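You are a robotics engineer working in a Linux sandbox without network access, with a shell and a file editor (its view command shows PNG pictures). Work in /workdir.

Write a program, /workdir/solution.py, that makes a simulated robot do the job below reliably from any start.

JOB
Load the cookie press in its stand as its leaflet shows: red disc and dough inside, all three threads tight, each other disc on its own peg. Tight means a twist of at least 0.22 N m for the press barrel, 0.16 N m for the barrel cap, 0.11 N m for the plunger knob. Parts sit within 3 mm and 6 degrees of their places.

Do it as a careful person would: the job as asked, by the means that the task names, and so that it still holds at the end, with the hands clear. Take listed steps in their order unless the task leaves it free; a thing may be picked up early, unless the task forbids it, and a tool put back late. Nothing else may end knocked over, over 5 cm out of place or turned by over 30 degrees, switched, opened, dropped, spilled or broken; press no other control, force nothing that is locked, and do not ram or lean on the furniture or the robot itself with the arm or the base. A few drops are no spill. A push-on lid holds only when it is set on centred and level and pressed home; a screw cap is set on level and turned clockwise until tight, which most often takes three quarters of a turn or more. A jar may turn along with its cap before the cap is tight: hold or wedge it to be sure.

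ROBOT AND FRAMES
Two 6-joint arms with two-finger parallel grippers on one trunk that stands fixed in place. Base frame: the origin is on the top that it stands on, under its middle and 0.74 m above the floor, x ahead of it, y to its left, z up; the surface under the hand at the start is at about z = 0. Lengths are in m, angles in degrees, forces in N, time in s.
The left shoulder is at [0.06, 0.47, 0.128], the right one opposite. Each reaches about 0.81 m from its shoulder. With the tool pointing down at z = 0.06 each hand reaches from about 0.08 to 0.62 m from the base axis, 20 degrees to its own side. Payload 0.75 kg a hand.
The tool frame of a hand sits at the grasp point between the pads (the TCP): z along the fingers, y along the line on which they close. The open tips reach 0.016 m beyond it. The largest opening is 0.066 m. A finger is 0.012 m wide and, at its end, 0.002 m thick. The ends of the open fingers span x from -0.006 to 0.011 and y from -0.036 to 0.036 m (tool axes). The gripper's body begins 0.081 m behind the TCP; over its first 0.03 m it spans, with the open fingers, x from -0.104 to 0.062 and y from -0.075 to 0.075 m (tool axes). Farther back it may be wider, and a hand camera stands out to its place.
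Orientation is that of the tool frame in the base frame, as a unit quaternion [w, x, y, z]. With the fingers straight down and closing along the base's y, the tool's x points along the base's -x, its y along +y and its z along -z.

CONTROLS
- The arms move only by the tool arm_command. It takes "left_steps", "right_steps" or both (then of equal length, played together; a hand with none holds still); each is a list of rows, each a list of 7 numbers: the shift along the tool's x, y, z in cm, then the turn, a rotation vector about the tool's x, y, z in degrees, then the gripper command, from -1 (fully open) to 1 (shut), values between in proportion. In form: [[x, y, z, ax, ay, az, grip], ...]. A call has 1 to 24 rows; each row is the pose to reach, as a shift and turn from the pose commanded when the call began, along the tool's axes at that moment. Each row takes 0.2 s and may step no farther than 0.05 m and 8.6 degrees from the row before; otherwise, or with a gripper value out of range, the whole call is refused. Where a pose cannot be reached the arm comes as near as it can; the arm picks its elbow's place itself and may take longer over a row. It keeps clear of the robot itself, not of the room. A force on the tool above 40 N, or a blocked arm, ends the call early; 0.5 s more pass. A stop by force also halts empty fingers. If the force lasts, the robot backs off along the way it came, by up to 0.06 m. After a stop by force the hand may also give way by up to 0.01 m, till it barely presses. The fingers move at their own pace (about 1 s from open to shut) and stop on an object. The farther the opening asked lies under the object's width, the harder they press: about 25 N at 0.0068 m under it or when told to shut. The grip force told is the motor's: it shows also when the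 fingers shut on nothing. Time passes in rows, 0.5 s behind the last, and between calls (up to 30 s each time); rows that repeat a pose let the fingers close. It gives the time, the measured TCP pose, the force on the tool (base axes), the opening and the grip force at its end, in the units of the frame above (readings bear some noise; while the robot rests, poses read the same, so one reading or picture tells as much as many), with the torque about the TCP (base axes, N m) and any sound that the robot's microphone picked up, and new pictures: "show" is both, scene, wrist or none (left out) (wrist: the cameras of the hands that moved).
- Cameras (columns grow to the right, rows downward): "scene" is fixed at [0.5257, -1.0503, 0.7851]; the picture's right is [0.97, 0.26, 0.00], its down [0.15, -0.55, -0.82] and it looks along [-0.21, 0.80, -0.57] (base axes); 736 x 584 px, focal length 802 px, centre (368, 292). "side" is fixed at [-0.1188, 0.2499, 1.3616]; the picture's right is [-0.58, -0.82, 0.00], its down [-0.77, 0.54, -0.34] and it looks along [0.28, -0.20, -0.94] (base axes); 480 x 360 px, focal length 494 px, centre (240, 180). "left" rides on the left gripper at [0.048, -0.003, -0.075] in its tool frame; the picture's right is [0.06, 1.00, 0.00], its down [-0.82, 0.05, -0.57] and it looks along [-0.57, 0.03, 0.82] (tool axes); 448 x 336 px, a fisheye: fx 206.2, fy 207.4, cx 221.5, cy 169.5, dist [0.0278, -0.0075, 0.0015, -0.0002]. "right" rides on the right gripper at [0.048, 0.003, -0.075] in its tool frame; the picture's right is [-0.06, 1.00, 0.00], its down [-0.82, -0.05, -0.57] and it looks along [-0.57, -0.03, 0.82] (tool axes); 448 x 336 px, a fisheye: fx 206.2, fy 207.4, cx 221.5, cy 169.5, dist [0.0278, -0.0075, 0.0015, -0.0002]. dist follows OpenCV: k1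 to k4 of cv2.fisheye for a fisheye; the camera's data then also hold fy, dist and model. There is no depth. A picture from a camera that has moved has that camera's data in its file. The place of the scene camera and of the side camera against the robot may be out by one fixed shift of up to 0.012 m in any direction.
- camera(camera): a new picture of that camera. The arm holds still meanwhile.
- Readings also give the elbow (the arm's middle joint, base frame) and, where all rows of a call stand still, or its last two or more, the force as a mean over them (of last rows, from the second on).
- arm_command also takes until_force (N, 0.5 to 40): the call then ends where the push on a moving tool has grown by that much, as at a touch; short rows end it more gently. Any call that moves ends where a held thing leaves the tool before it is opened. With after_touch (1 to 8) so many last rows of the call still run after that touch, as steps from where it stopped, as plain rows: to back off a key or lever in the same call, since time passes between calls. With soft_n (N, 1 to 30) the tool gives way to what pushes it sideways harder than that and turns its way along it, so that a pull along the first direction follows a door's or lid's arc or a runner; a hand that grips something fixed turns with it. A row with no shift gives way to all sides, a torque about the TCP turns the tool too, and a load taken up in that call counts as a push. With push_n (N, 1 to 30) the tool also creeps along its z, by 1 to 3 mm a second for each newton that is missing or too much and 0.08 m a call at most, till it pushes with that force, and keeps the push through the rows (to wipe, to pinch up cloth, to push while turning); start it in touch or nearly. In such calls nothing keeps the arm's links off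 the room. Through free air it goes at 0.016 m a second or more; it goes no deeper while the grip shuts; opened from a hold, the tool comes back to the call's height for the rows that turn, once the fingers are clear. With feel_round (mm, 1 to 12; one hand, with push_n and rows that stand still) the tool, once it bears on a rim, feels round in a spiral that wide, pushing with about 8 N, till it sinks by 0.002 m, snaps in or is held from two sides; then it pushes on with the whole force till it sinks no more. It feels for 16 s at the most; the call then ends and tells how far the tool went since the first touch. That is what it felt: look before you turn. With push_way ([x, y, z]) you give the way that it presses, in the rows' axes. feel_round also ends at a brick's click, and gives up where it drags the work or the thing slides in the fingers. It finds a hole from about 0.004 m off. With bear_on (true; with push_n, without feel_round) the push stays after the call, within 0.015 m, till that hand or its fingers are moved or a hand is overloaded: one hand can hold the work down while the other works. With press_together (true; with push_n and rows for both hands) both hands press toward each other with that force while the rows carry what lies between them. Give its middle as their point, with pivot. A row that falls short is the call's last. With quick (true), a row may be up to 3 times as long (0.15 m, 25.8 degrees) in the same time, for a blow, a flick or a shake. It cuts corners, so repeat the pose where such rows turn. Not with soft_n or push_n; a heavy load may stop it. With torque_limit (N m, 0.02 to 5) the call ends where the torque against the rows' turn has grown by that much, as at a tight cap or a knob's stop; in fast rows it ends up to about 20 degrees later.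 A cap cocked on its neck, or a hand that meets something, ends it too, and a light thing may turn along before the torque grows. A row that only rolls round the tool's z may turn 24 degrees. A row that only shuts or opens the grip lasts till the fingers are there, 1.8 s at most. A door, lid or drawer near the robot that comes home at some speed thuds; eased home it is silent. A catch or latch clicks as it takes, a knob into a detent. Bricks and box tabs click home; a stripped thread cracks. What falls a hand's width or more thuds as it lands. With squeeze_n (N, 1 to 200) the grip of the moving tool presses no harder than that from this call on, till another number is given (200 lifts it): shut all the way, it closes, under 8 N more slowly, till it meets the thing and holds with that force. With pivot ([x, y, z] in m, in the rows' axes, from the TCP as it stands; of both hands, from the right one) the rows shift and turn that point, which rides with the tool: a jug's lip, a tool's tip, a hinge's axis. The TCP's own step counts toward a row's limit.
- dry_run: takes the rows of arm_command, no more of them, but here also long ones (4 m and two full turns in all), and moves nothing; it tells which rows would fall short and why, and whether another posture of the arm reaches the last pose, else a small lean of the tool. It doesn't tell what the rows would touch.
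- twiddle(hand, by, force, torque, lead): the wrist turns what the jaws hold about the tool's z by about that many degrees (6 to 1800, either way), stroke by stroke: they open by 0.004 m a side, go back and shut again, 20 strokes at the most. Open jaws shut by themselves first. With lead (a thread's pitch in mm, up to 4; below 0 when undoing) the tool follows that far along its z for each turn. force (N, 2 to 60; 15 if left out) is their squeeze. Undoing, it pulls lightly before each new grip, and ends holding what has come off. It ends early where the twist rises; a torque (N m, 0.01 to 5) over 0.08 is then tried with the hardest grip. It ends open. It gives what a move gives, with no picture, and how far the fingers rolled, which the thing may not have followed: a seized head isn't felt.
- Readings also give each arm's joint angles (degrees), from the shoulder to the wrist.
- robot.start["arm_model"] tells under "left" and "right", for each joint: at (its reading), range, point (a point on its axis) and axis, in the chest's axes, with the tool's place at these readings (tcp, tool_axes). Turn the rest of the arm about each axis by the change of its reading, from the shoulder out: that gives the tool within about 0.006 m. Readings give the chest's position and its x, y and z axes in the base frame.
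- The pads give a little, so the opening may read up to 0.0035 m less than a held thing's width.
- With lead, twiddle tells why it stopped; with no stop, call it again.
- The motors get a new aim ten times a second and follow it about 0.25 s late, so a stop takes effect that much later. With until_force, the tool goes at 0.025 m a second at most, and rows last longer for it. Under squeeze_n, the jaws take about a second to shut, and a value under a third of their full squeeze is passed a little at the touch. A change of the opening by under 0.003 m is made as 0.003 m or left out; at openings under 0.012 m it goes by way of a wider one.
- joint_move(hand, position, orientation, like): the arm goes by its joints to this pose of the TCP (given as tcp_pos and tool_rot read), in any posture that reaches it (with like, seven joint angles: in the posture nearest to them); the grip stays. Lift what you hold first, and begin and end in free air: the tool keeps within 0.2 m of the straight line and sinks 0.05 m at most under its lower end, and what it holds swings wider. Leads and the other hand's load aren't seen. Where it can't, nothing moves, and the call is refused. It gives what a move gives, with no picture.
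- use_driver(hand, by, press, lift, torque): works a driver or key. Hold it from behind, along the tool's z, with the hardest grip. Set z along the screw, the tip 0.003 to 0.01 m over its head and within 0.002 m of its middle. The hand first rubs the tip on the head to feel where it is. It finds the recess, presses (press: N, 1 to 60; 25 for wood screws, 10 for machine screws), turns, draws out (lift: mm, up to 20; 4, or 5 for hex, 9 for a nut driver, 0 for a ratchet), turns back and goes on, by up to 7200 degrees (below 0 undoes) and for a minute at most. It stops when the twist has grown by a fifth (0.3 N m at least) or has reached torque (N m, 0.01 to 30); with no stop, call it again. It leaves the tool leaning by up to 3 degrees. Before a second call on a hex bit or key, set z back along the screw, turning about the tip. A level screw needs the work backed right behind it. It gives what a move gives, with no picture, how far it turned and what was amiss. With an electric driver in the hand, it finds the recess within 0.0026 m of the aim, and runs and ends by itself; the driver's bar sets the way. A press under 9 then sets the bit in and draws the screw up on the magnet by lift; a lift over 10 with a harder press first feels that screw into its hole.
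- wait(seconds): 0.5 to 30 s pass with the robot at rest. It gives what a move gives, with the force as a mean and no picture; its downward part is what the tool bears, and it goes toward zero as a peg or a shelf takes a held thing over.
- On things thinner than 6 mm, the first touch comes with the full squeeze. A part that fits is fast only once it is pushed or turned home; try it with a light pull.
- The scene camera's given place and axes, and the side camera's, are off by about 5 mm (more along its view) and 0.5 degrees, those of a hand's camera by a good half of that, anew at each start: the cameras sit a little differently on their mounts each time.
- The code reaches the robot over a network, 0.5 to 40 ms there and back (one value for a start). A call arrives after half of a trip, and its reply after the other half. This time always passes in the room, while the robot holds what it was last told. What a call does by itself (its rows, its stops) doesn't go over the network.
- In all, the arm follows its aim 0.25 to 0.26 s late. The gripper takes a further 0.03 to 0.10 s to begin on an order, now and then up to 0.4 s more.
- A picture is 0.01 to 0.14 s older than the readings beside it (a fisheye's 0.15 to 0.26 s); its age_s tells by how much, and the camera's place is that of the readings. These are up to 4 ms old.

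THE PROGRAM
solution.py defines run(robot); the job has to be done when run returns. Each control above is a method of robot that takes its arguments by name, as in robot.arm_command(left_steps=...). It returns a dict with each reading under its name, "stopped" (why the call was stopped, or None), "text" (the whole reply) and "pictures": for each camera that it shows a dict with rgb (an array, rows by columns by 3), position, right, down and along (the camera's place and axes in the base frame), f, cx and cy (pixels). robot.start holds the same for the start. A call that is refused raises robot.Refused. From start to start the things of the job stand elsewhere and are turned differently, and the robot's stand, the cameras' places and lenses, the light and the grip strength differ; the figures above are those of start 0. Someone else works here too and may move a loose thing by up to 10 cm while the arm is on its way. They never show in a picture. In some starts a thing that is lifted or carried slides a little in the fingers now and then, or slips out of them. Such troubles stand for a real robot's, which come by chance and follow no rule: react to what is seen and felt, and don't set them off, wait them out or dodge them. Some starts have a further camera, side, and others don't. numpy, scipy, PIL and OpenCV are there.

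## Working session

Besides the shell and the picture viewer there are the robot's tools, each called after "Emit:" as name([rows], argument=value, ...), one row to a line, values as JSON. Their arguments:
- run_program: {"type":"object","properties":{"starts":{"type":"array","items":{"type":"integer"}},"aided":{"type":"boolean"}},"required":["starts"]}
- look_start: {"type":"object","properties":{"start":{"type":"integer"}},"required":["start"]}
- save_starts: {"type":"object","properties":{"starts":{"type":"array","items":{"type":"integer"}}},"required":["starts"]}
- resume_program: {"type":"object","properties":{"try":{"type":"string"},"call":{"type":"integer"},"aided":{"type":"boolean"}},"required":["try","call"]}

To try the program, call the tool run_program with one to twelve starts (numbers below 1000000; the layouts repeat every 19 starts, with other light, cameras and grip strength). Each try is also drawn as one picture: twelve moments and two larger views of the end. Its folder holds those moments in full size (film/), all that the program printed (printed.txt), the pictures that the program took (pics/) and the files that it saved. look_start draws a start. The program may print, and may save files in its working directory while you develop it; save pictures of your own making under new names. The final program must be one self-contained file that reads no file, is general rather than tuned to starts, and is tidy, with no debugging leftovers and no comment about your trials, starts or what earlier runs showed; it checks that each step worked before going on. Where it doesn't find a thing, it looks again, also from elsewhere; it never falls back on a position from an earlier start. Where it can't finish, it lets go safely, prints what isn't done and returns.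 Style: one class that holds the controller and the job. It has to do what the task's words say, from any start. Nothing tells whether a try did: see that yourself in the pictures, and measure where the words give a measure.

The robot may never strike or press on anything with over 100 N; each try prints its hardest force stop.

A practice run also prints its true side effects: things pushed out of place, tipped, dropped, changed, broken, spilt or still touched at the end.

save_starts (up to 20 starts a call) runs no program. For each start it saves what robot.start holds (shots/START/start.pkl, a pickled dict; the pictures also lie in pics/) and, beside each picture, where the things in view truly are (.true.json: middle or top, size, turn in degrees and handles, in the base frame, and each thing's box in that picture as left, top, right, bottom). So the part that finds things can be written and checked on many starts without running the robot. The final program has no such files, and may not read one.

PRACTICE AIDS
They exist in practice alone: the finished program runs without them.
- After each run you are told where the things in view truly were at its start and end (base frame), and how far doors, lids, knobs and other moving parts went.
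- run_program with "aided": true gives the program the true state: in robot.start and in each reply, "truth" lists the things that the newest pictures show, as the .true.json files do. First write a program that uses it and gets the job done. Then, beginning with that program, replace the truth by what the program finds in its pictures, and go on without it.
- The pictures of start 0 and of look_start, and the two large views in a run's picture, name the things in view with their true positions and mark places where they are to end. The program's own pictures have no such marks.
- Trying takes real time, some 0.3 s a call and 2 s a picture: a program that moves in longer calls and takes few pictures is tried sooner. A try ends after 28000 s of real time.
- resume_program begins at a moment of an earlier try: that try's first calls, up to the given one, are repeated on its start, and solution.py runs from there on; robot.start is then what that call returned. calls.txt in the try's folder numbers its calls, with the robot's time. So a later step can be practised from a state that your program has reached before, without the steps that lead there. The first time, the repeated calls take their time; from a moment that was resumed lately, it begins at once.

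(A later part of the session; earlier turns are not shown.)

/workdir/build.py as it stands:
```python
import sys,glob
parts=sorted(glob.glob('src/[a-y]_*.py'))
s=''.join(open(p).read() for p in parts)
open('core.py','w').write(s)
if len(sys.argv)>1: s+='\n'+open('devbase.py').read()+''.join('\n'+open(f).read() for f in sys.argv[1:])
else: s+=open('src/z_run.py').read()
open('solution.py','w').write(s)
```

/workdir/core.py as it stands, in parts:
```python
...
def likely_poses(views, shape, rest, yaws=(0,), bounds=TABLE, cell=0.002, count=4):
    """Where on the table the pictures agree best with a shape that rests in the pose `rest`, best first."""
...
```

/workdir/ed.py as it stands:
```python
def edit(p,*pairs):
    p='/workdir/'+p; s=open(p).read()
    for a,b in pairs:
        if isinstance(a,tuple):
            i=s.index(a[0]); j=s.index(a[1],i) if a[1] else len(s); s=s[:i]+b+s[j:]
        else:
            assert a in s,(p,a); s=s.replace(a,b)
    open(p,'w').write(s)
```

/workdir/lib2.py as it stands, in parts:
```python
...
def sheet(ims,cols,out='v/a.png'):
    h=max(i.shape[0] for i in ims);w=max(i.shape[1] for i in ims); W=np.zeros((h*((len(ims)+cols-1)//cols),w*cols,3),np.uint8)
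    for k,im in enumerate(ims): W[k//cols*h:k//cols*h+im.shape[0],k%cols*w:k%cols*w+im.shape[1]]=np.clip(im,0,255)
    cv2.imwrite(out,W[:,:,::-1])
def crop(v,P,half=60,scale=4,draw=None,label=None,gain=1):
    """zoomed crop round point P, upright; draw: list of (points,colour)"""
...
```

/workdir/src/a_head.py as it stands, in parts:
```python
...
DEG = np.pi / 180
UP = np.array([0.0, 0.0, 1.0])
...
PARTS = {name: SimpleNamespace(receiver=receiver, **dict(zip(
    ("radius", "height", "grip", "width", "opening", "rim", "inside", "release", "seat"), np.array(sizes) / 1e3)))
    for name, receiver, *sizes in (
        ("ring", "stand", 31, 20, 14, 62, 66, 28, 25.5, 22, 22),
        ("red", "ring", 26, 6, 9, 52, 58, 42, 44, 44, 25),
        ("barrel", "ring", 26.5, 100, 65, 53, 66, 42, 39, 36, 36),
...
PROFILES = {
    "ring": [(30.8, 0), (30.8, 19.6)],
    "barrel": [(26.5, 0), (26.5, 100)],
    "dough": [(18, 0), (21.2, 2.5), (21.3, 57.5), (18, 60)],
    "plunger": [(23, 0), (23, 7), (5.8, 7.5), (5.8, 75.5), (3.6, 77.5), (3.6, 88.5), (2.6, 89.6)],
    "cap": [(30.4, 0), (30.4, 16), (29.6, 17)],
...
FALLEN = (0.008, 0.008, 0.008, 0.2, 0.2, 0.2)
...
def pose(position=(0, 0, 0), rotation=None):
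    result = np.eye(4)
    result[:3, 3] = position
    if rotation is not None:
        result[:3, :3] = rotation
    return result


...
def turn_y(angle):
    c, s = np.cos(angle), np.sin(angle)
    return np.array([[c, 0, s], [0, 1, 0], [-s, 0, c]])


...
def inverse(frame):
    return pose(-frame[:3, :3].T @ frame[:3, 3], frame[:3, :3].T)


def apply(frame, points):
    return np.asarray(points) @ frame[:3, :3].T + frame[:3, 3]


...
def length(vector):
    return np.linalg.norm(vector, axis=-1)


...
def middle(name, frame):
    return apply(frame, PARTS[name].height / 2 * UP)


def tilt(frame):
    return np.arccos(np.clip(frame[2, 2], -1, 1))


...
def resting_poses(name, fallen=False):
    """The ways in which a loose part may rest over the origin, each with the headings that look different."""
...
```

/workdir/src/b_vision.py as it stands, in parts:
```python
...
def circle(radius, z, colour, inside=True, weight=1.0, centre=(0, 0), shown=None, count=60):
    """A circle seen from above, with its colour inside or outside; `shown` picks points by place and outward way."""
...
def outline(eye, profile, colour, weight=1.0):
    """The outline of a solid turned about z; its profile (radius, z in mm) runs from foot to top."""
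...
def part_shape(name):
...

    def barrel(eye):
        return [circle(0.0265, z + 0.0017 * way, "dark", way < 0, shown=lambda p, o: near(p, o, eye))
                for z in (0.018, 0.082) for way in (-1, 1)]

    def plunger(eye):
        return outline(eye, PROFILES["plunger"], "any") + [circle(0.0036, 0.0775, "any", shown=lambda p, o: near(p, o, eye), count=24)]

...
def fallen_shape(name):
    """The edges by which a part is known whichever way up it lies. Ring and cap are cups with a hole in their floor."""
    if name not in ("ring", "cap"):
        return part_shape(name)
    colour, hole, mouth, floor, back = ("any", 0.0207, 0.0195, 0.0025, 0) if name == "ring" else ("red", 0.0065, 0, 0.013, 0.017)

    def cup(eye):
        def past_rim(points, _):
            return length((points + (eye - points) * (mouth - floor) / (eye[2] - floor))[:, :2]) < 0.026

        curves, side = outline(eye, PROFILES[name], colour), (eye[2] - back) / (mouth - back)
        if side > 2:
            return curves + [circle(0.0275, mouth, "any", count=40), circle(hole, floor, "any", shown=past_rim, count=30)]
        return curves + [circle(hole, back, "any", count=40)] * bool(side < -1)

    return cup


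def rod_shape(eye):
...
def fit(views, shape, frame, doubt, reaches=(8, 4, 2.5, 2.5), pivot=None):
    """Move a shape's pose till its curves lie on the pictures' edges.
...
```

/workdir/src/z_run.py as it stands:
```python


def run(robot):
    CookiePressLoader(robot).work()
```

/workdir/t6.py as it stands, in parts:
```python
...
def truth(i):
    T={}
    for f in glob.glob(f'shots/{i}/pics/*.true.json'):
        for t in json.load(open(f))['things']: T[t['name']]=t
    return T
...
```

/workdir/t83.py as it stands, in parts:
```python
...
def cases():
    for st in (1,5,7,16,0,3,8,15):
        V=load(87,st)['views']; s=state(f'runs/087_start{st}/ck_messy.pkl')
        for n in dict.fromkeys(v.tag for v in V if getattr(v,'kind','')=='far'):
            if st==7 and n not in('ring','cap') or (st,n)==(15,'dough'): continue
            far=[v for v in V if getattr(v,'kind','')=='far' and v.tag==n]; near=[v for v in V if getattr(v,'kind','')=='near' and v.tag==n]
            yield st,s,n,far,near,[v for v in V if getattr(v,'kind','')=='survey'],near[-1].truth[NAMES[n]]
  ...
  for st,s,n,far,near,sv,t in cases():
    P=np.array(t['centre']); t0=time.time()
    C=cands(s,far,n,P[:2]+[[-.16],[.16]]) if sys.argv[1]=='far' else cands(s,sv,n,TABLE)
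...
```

```bash
cd /workdir && pkill -f t83.py; cat o2.txt | head -12; python3 - <<'E'
from ed import edit
edit('src/b_vision.py',
('''    def barrel(eye):
        return [circle(0.0265, z + 0.0017 * way, "dark", way < 0, shown=lambda p, o: near(p, o, eye))
                for z in (0.018, 0.082) for way in (-1, 1)]
''','''    def barrel(eye):
        bands = product((0.018, 0.082), (-1, 1))
        if length(eye[:2]) < 0.3 * length(eye):
            return [circle(0.026 + 0.0012 * way, z, "dark", way > 0, count=30) for z, way in bands]
        return [circle(0.0265, z + 0.0017 * way, "dark", way < 0, shown=lambda p, o: near(p, o, eye)) for z, way in bands]
'''))
E
python3 build.py; cat > t84.py <<'E'
from t83 import *
def drawfit(v,n,F,half=60,scale=2.2,label=None):
    sh=fallen_shape(n); pts=np.vstack([c.points for c in sh(apply(inverse(F),v.pose[:3,3]))]+[np.zeros((0,3))])
    return crop(v,middle(n,F),half,scale,[(apply(F,pts),(0,255,0))],label)
def inspect(views,name,centre):
    shape=fallen_shape(name); out=[]
    for rest,yaws in resting_poses(name,True):
        for score,g in likely_poses(views,shape,rest,yaws,centre[:2]+[[-.03],[.03]],count=1):
          for G in (g,g@pose(PARTS[name].height*UP,turn_y(np.pi)))[:1+(name in('ring','cap') and len(yaws)>1)]:
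            j=fit(views,shape,G,FALLEN,(12,8,5,3,3),pose(middle(name,G)))
            fs=[fit([v],shape,j.pose,(.0015,)*3+(.01,)*3,(3,2.5),pose(middle(name,G))) for v in views]
            out.append((sum(f.support for f in fs)/max(sum(f.visible for f in fs),1),score,j,fs))
    return sorted(out,key=lambda e:-e[0])
if __name__=='__main__':
  ims=[]
  for st,s,n,far,near,sv,t in cases():
    if len(sys.argv)>1 and n not in sys.argv[1:]: continue
    P=np.array(near[1].truth[NAMES[n]]['centre']); t0=time.time(); R=inspect(near[:3],n,P+(.008,-.006,0)); b=R[0]
    other=[r for r in R if r[2].pose[:3,2]@b[2].pose[:3,2]<.8]
    moved=length(np.array(near[0].truth[NAMES[n]]['centre'])-near[2].truth[NAMES[n]]['centre'])
    print(st,n,'t',t['tilt'],f"| {b[0]:.2f} joint {b[2].share:.2f} t{tilt(b[2].pose)/DEG:.0f}",((middle(n,b[2].pose)-P)*1e3).round(),'| other',other and f"{other[0][0]:.2f} t{tilt(other[0][2].pose)/DEG:.0f}",f'{time.time()-t0:.1f}s moved {moved*1e3:.0f}',flush=True)
    if n in('ring','plunger','cap','barrel'): ims+=[drawfit(v,n,f.pose,60,1.8,f'{st} {f.share:.2f}') for v,f in zip(near,b[3])]
  sheet(ims[:30],6)
E
python3 t84.py
```

```text
1 ring t 90 | ok 0.79/0.67 t90 [ 8. -2. -0.] | bad 0.50/0.61 t90 [ -49. -717.   -0.] 14s 
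1 knob t 59 | ok 1.17/0.79 t60 [ 0.  3. -0.] | bad 0.60/0.64 t180 [229.   3.  25.] 15s 
1 ring t 90 | 0.73 joint 0.70 t90 [ 7. -2.  0.] | other 0.70 t90 0.8s moved 0
1 knob t 59 | 0.94 joint 0.90 t61 [ 0.  4. -1.] | other 0.54 t167 0.7s moved 0
1 dough t 0 | 1.00 joint 0.99 t0 [ 5. -4. -1.] | other 0.36 t84 0.7s moved 0
1 plunger t 103 | 0.78 joint 0.64 t103 [ 4. -3. -1.] | other 0.35 t104 1.0s moved 0
1 blue t 0 | 0.99 joint 0.91 t1 [ 2. -2.  0.] | other [] 0.2s moved 0
1 green t 27 | 0.99 joint 0.96 t25 [-4. -4.  1.] | other [] 0.2s moved 0
5 ring t 90 | 0.80 joint 0.79 t90 [ 5. -2.  1.] | other 0.67 t89 0.7s moved 0
5 knob t 61 | 0.94 joint 0.94 t61 [3. 0. 0.] | other 0.63 t175 0.7s moved 0
5 dough t 0 | 1.00 joint 1.00 t0 [6. 0. 0.] | other 0.36 t62 0.6s moved 0
5 plunger t 103 | 0.82 joint 0.72 t105 [ 4. -3. -0.] | other 0.24 t119 0.9s moved 0
5 blue t 0 | 1.00 joint 0.99 t1 [ 4. -2.  1.] | other [] 0.2s moved 0
5 green t 26 | 0.99 joint 0.98 t26 [ 1. -2.  1.] | other [] 0.2s moved 0
7 ring t 90 | 0.76 joint 0.68 t90 [ 2.  2. -0.] | other 0.61 t89 0.6s moved 0
7 cap t 180 | 0.88 joint 0.84 t177 [-20.  -3.   2.] | other 0.69 t0 0.9s moved 0
16 ring t 90 | 0.79 joint 0.75 t90 [ 4. -4. -1.] | other 0.57 t90 0.7s moved 0
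16 knob t 59 | 0.91 joint 0.89 t58 [-1. -4. -1.] | other 0.59 t21 0.6s moved 0
16 dough t 90 | 1.00 joint 0.97 t90 [-4. -2. -0.] | other 0.31 t24 0.6s moved 0
16 blue t 13 | 0.95 joint 0.94 t14 [-3. -0.  1.] | other [] 0.2s moved 0
16 green t 0 | 1.00 joint 0.91 t2 [-4. -1. -0.] | other [] 0.2s moved 0
0 cap t 96 | 0.89 joint 0.88 t96 [-1.  0.  1.] | other 0.79 t84 0.8s moved 0
0 dough t 90 | 0.99 joint 0.99 t90 [-2.  0.  1.] | other 0.27 t7 0.6s moved 0
0 yellow t 0 | 0.97 joint 0.96 t2 [-2.  1.  0.] | other [] 0.2s moved 0
0 red t 18 | 0.98 joint 0.96 t19 [-1.  1.  0.] | other [] 0.2s moved 0
3 cap t 90 | 0.94 joint 0.93 t90 [ 7. -2.  1.] | other 0.77 t91 0.9s moved 0
3 dough t 90 | 0.99 joint 0.99 t90 [ 5. -1.  0.] | other 0.38 t20 0.6s moved 0
3 plunger t 103 | 0.76 joint 0.69 t102 [ 2. -5. -1.] | other 0.32 t113 0.8s moved 0
3 yellow t 13 | 0.96 joint 0.93 t13 [ 3. -2.  0.] | other [] 0.2s moved 0
3 red t 0 | 1.00 joint 0.97 t2 [-0. -2.  0.] | other [] 0.2s moved 0
3 barrel t 171 | 0.96 joint 0.98 t8 [ 4. -2. -0.] | other 0.40 t96 0.4s moved 0
8 cap t 96 | 0.87 joint 0.86 t96 [-5.  1.  1.] | other 0.79 t84 0.9s moved 0
8 dough t 90 | 0.99 joint 0.97 t90 [-5.  1.  2.] | other 0.37 t2 0.7s moved 0
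8 plunger t 103 | 0.75 joint 0.56 t104 [-4.  2. -3.] | other 0.24 t94 0.9s moved 0
8 yellow t 0 | 1.00 joint 0.77 t1 [-3.  2. -0.] | other [] 0.3s moved 0
8 red t 22 | 1.00 joint 0.79 t23 [-3.  1.  0.] | other [] 0.2s moved 0
8 barrel t 8 | 0.74 joint 0.58 t8 [-3.  2.  0.] | other 0.44 t89 0.4s moved 0
15 cap t 96 | 0.86 joint 0.79 t179 [-16. -32. -22.] | other 0.58 t18 1.0s moved 0
15 plunger t 90 | 0.87 joint 0.74 t89 [ 0. -1. -0.] | other 0.27 t5 0.9s moved 0
15 yellow t 11 | 1.00 joint 0.99 t12 [-2. -2.  0.] | other [] 0.2s moved 0
15 red t 25 | 1.00 joint 0.98 t27 [-1. -2.  1.] | other [] 0.2s moved 0
```

View /workdir/v/a.png

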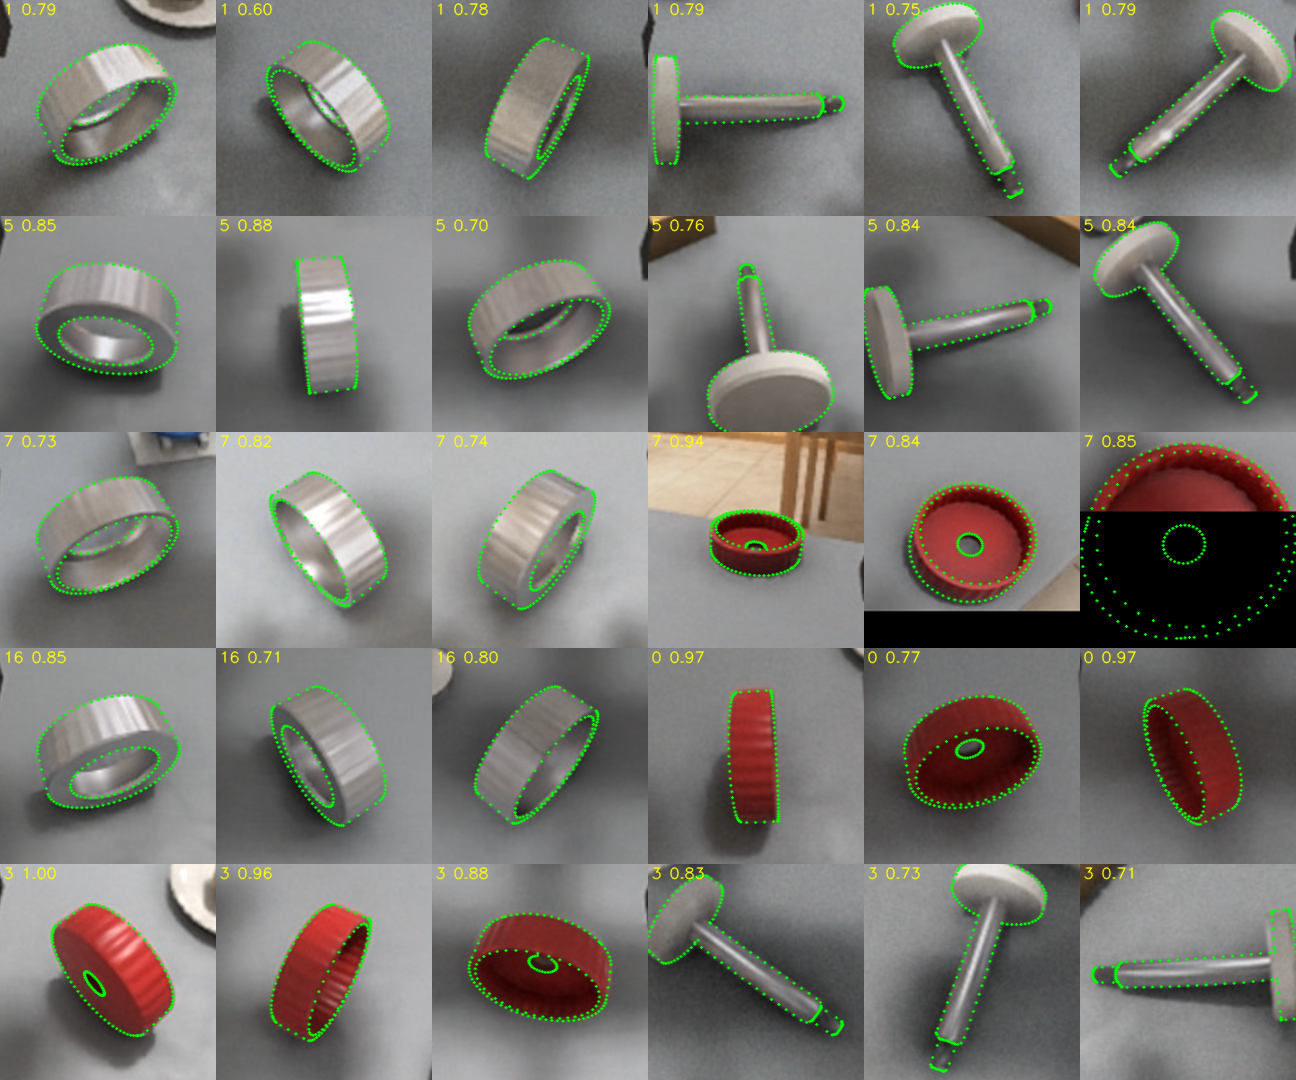

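```bash
cd /workdir && python3 - <<'E'
from ed import edit
edit('src/b_vision.py',
(('''        curves, side = outline(eye, PROFILES[name], colour), (eye[2]''','''    return cup'''),'''        curves, side = outline(eye, PROFILES[name], colour), (eye[2] - back) / (mouth - back)
        if side > 2:
            curves.append(circle(hole, floor, colour, inside=False, weight=3, shown=past_rim, count=40))
        if side < -1:
            curves.append(circle(hole, back, colour, inside=False, weight=3, count=40))
        return curves

'''))
s=open('src/b_vision.py').read()
s=s.replace("circle(hole, floor, colour, inside=False,","circle(hole, floor, colour, inside=eye[2] < floor,").replace("circle(hole, back, colour, inside=False,","circle(hole, back, colour, inside=eye[2] < back,")
open('src/b_vision.py','w').write(s)
E
python3 build.py; cat > t85.py <<'E'
from t84 import *
import collections
R=collections.defaultdict(list)
for st,s,n,far,near,sv,t in cases():
    if st not in (1,16,0,8): continue
    P=np.array(near[1].truth[NAMES[n]]['centre'])
    for m in ('ring','red','barrel','dough','plunger','cap','knob','yellow'):
        if m!=n and length(P-near[1].truth[NAMES[m]]['centre'])>.06: r=inspect(near[:3],m,P)[0]; R[m].append((round(float(r[0]),2),n,round(sum(f.visible for f in r[3]))))
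for m in R: print(m,sorted(R[m])[::-1][:5])
E
(python3 t85.py > o2.txt 2>&1 &); python3 t84.py ring cap; sed -i "s/P=np.array(t\['centre'\]); t0=time.time()/P=np.array((far[0] if sys.argv[1]=='far' else sv[-1]).truth[NAMES[n]]['centre']); t0=time.time()\n    if len(sys.argv)>2 and n not in sys.argv[2:]: continue/" t83.py; python3 t83.py far ring plunger barrel; python3 t83.py survey ring plunger barrel; cat o2.txt
```

```text
1 ring t 90 | 0.79 joint 0.69 t90 [ 7. -2.  1.] | other 0.64 t95 0.8s moved 0
5 ring t 90 | 0.82 joint 0.73 t91 [ 5. -2.  1.] | other 0.57 t94 0.8s moved 0
7 ring t 90 | 0.79 joint 0.75 t90 [ 2.  2. -0.] | other 0.51 t96 0.8s moved 0
7 cap t 180 | 0.95 joint 0.90 t180 [-20.  -3.   2.] | other 0.52 t23 0.8s moved 0
16 ring t 90 | 0.63 joint 0.48 t94 [ 3. -5.  1.] | other 0.53 t93 0.7s moved 0
0 cap t 96 | 0.99 joint 0.97 t96 [-1.  0.  0.] | other 0.55 t84 0.8s moved 0
3 cap t 90 | 0.94 joint 0.93 t90 [ 6. -2.  1.] | other 0.56 t91 0.8s moved 0
8 cap t 96 | 0.88 joint 0.87 t96 [-5.  1.  1.] | other 0.61 t84 0.9s moved 0
15 cap t 96 | 0.94 joint 0.93 t179 [-16. -32. -22.] | other 0.63 t29 0.8s moved 0
1 ring t 90 | ok 0.82/0.54 t90 [ 9. -1. -0.] | bad 0.68/0.45 t180 [ -39. -104.  -21.] 0s 
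1 plunger t 103 | ok 0.73/0.50 t103 [ 5. -2. -0.] | bad 0.53/0.37 t103 [ 87. -33.  -0.] 1s 
5 ring t 90 | ok 0.78/0.56 t90 [-1.  1. -0.] | bad 0.53/0.49 t90 [-72.  58.  27.] 0s 
5 plunger t 103 | ok 0.64/0.53 t103 [ 4. -2. -0.] | bad 0.64/0.46 t103 [46. 64. -0.] 1s 
7 ring t 90 | ok 0.57/0.57 t90 [-14. -21.  27.] | bad 0.85/0.51 t90 [103. -68.  -0.] 0s <<<<
16 ring t 90 | ok 0.63/0.55 t90 [18. -3. -0.] | bad 0.72/0.64 t90 [-112.  -60.   -0.] 1s <<<<
3 plunger t 103 | ok 0.62/0.42 t103 [ 7. -8. 27.] | bad 0.52/0.51 t0 [-96.   4.  58.] 1s 
3 barrel t 171 | ok 0.77/0.60 t90 [ -8.  19. -21.] | bad 0.69/0.53 t90 [-40.  20. -21.] 0s 
8 plunger t 103 | ok 0.57/0.45 t103 [ -9. -12.  27.] | bad 0.54/0.47 t0 [ 94. -29.  58.] 1s 
8 barrel t 8 | ok 0.69/0.28 t0 [-8. -3.  2.] | bad 0.73/0.61 t90 [ -42. -101.  -48.] 0s <<<<
15 plunger t 90 | ok 0.74/0.63 t103 [-5.  0. 18.] | bad 0.70/0.45 t103 [-158. -104.   18.] 1s 
1 ring t 90 | ok 0.80/0.67 t90 [ 14. -15.  -0.] | bad 0.49/0.61 t90 [ -49. -717.   -0.] 15s 
1 plunger t 103 | ok 0.64/0.47 t103 [ 4. -2. -0.] | bad 0.60/0.50 t0 [122.  91.  31.] 26s 
5 ring t 90 | ok [] | bad 0.52/0.60 t90 [-132. -520.   -0.] 16s <<<<
5 plunger t 103 | ok 0.72/0.43 t103 [ 3. -0. -0.] | bad 0.53/0.52 t0 [ -63. -442.   31.] 25s 
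7 ring t 90 | ok 0.72/0.48 t90 [ 6. -6. -0.] | bad 0.57/0.56 t90 [133. -19.  -0.] 15s 
16 ring t 90 | ok [] | bad 0.57/0.51 t90 [-302.  -33.   27.] 14s <<<<
3 plunger t 103 | ok 0.59/0.42 t103 [ 2. -5. -0.] | bad 0.65/0.44 t0 [-224.  269.   31.] 27s <<<<
3 barrel t 171 | ok 0.47/0.41 t0 [ 7. -2.  2.] | bad 0.38/0.44 t90 [-116. -317.  -49.] 13s 
8 plunger t 103 | ok 0.63/0.49 t103 [-4. -3. -0.] | bad 0.61/0.66 t0 [225.  79.  58.] 27s 
8 barrel t 8 | ok 0.71/0.27 t0 [-3.  4.  2.] | bad 0.46/0.45 t90 [ -47. -130.  -21.] 13s 
15 plunger t 90 | ok 0.66/0.61 t103 [ 4.  0. -9.] | bad 0.49/0.48 t0 [-231. -636.   49.] 24s 
red [(0.36, 'cap', 194), (0.35, 'cap', 202), (0.19, 'green', 190), (0.18, 'blue', 186), (0.17, 'yellow', 194)]
barrel [(0.44, 'green', 162), (0.41, 'red', 244), (0.4, 'yellow', 139), (0.37, 'blue', 160), (0.33, 'dough', 254)]
dough [(0.52, 'yellow', 238), (0.42, 'barrel', 229), (0.37, 'yellow', 229), (0.32, 'cap', 224), (0.29, 'blue', 237)]
plunger [(0.42, 'yellow', 314), (0.39, 'red', 346), (0.39, 'barrel', 266), (0.38, 'yellow', 317), (0.38, 'red', 354)]
cap [(0.45, 'red', 581), (0.45, 'red', 576), (0.36, 'green', 562), (0.34, 'green', 584), (0.3, 'yellow', 243)]
knob [(0.49, 'barrel', 172), (0.47, 'red', 176), (0.43, 'red', 160), (0.42, 'cap', 164), (0.41, 'green', 160)]
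yellow [(0.5, 'dough', 186), (0.35, 'dough', 190), (0.34, 'dough', 195), (0.32, 'barrel', 195), (0.26, 'dough', 189)]
ring [(0.55, 'dough', 579), (0.5, 'barrel', 483), (0.46, 'yellow', 260), (0.43, 'green', 373), (0.42, 'red', 492)]
```

```bash
cd /workdir; ls; wc -l src/*; cat build.py; cat ed.py
```

```text
__pycache__
build.py
core.py
devbase.py
dv.py
e1.py
e10.py
e11.py
e12.py
e13.py
e14.py
e15.py
e16.py
e17.py
e18.py
e19.py
e2.py
e20.py
e3.py
e4.py
e5.py
e6.py
e7.py
e7b.py
e8.py
e9.py
ed.py
ef.py
lib0.py
lib1.py
lib2.py
mont.py
o1.txt
o2.txt
p1.py
p15.py
pics
runs
shots
solution.py
solution_084.py
src
src_bak_071
src_bak_073
src_bak_076
src_bak_084
start0
t1.py
t10.py
t11.py
t12.py
t13.py
t14.py
t15.py
t16.py
t17.py
t18.py
t19.py
t2.py
t20.py
t21.py
t22.py
t23.py
t24.py
t25.py
t26.py
t27.py
t28.py
t29.py
t3.py
t30.py
t31.py
t32.py
t33.py
t34.py
t35.py
t36.py
t37.py
t38.py
t39.py
t4.py
t40.py
t41.py
t42.py
t43.py
t44.py
t45.py
t46.py
t47.py
t48.py
t49.py
t5.py
t50.py
t51.py
t52.py
t53.py
t54.py
t55.py
t56.py
t57.py
t58.py
t59.py
t6.py
t60.py
t61.py
t62.py
t63.py
t64.py
t65.py
t66.py
t67.py
t68.py
t69.py
t7.py
t70.py
t71.py
t72.py
t73.py
t74.py
t75.py
t76.py
t77.py
t78.py
t79.py
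t8.py
t80.py
t81.py
t82.py
t83.py
t84.py
t85.py
t9.py
v
x1.py
x2.py
   235 src/a_head.py
   309 src/b_vision.py
    51 src/b_vision2.py
   362 src/c_motion.py
   144 src/d_see.py
   185 src/d_see2.py
    24 src/e_hands.py
   337 src/e_hands2.py
   199 src/f_screw.py
    98 src/g_job.py
     4 src/z_run.py
  1948 total
import sys,glob
parts=sorted(glob.glob('src/[a-y]_*.py'))
s=''.join(open(p).read() for p in parts)
open('core.py','w').write(s)
if len(sys.argv)>1: s+='\n'+open('devbase.py').read()+''.join('\n'+open(f).read() for f in sys.argv[1:])
else: s+=open('src/z_run.py').read()
open('solution.py','w').write(s)
def edit(p,*pairs):
    p='/workdir/'+p; s=open(p).read()
    for a,b in pairs:
        if isinstance(a,tuple):
            i=s.index(a[0]); j=s.index(a[1],i) if a[1] else len(s); s=s[:i]+b+s[j:]
        else:
            assert a in s,(p,a); s=s.replace(a,b)
    open(p,'w').write(s)
```

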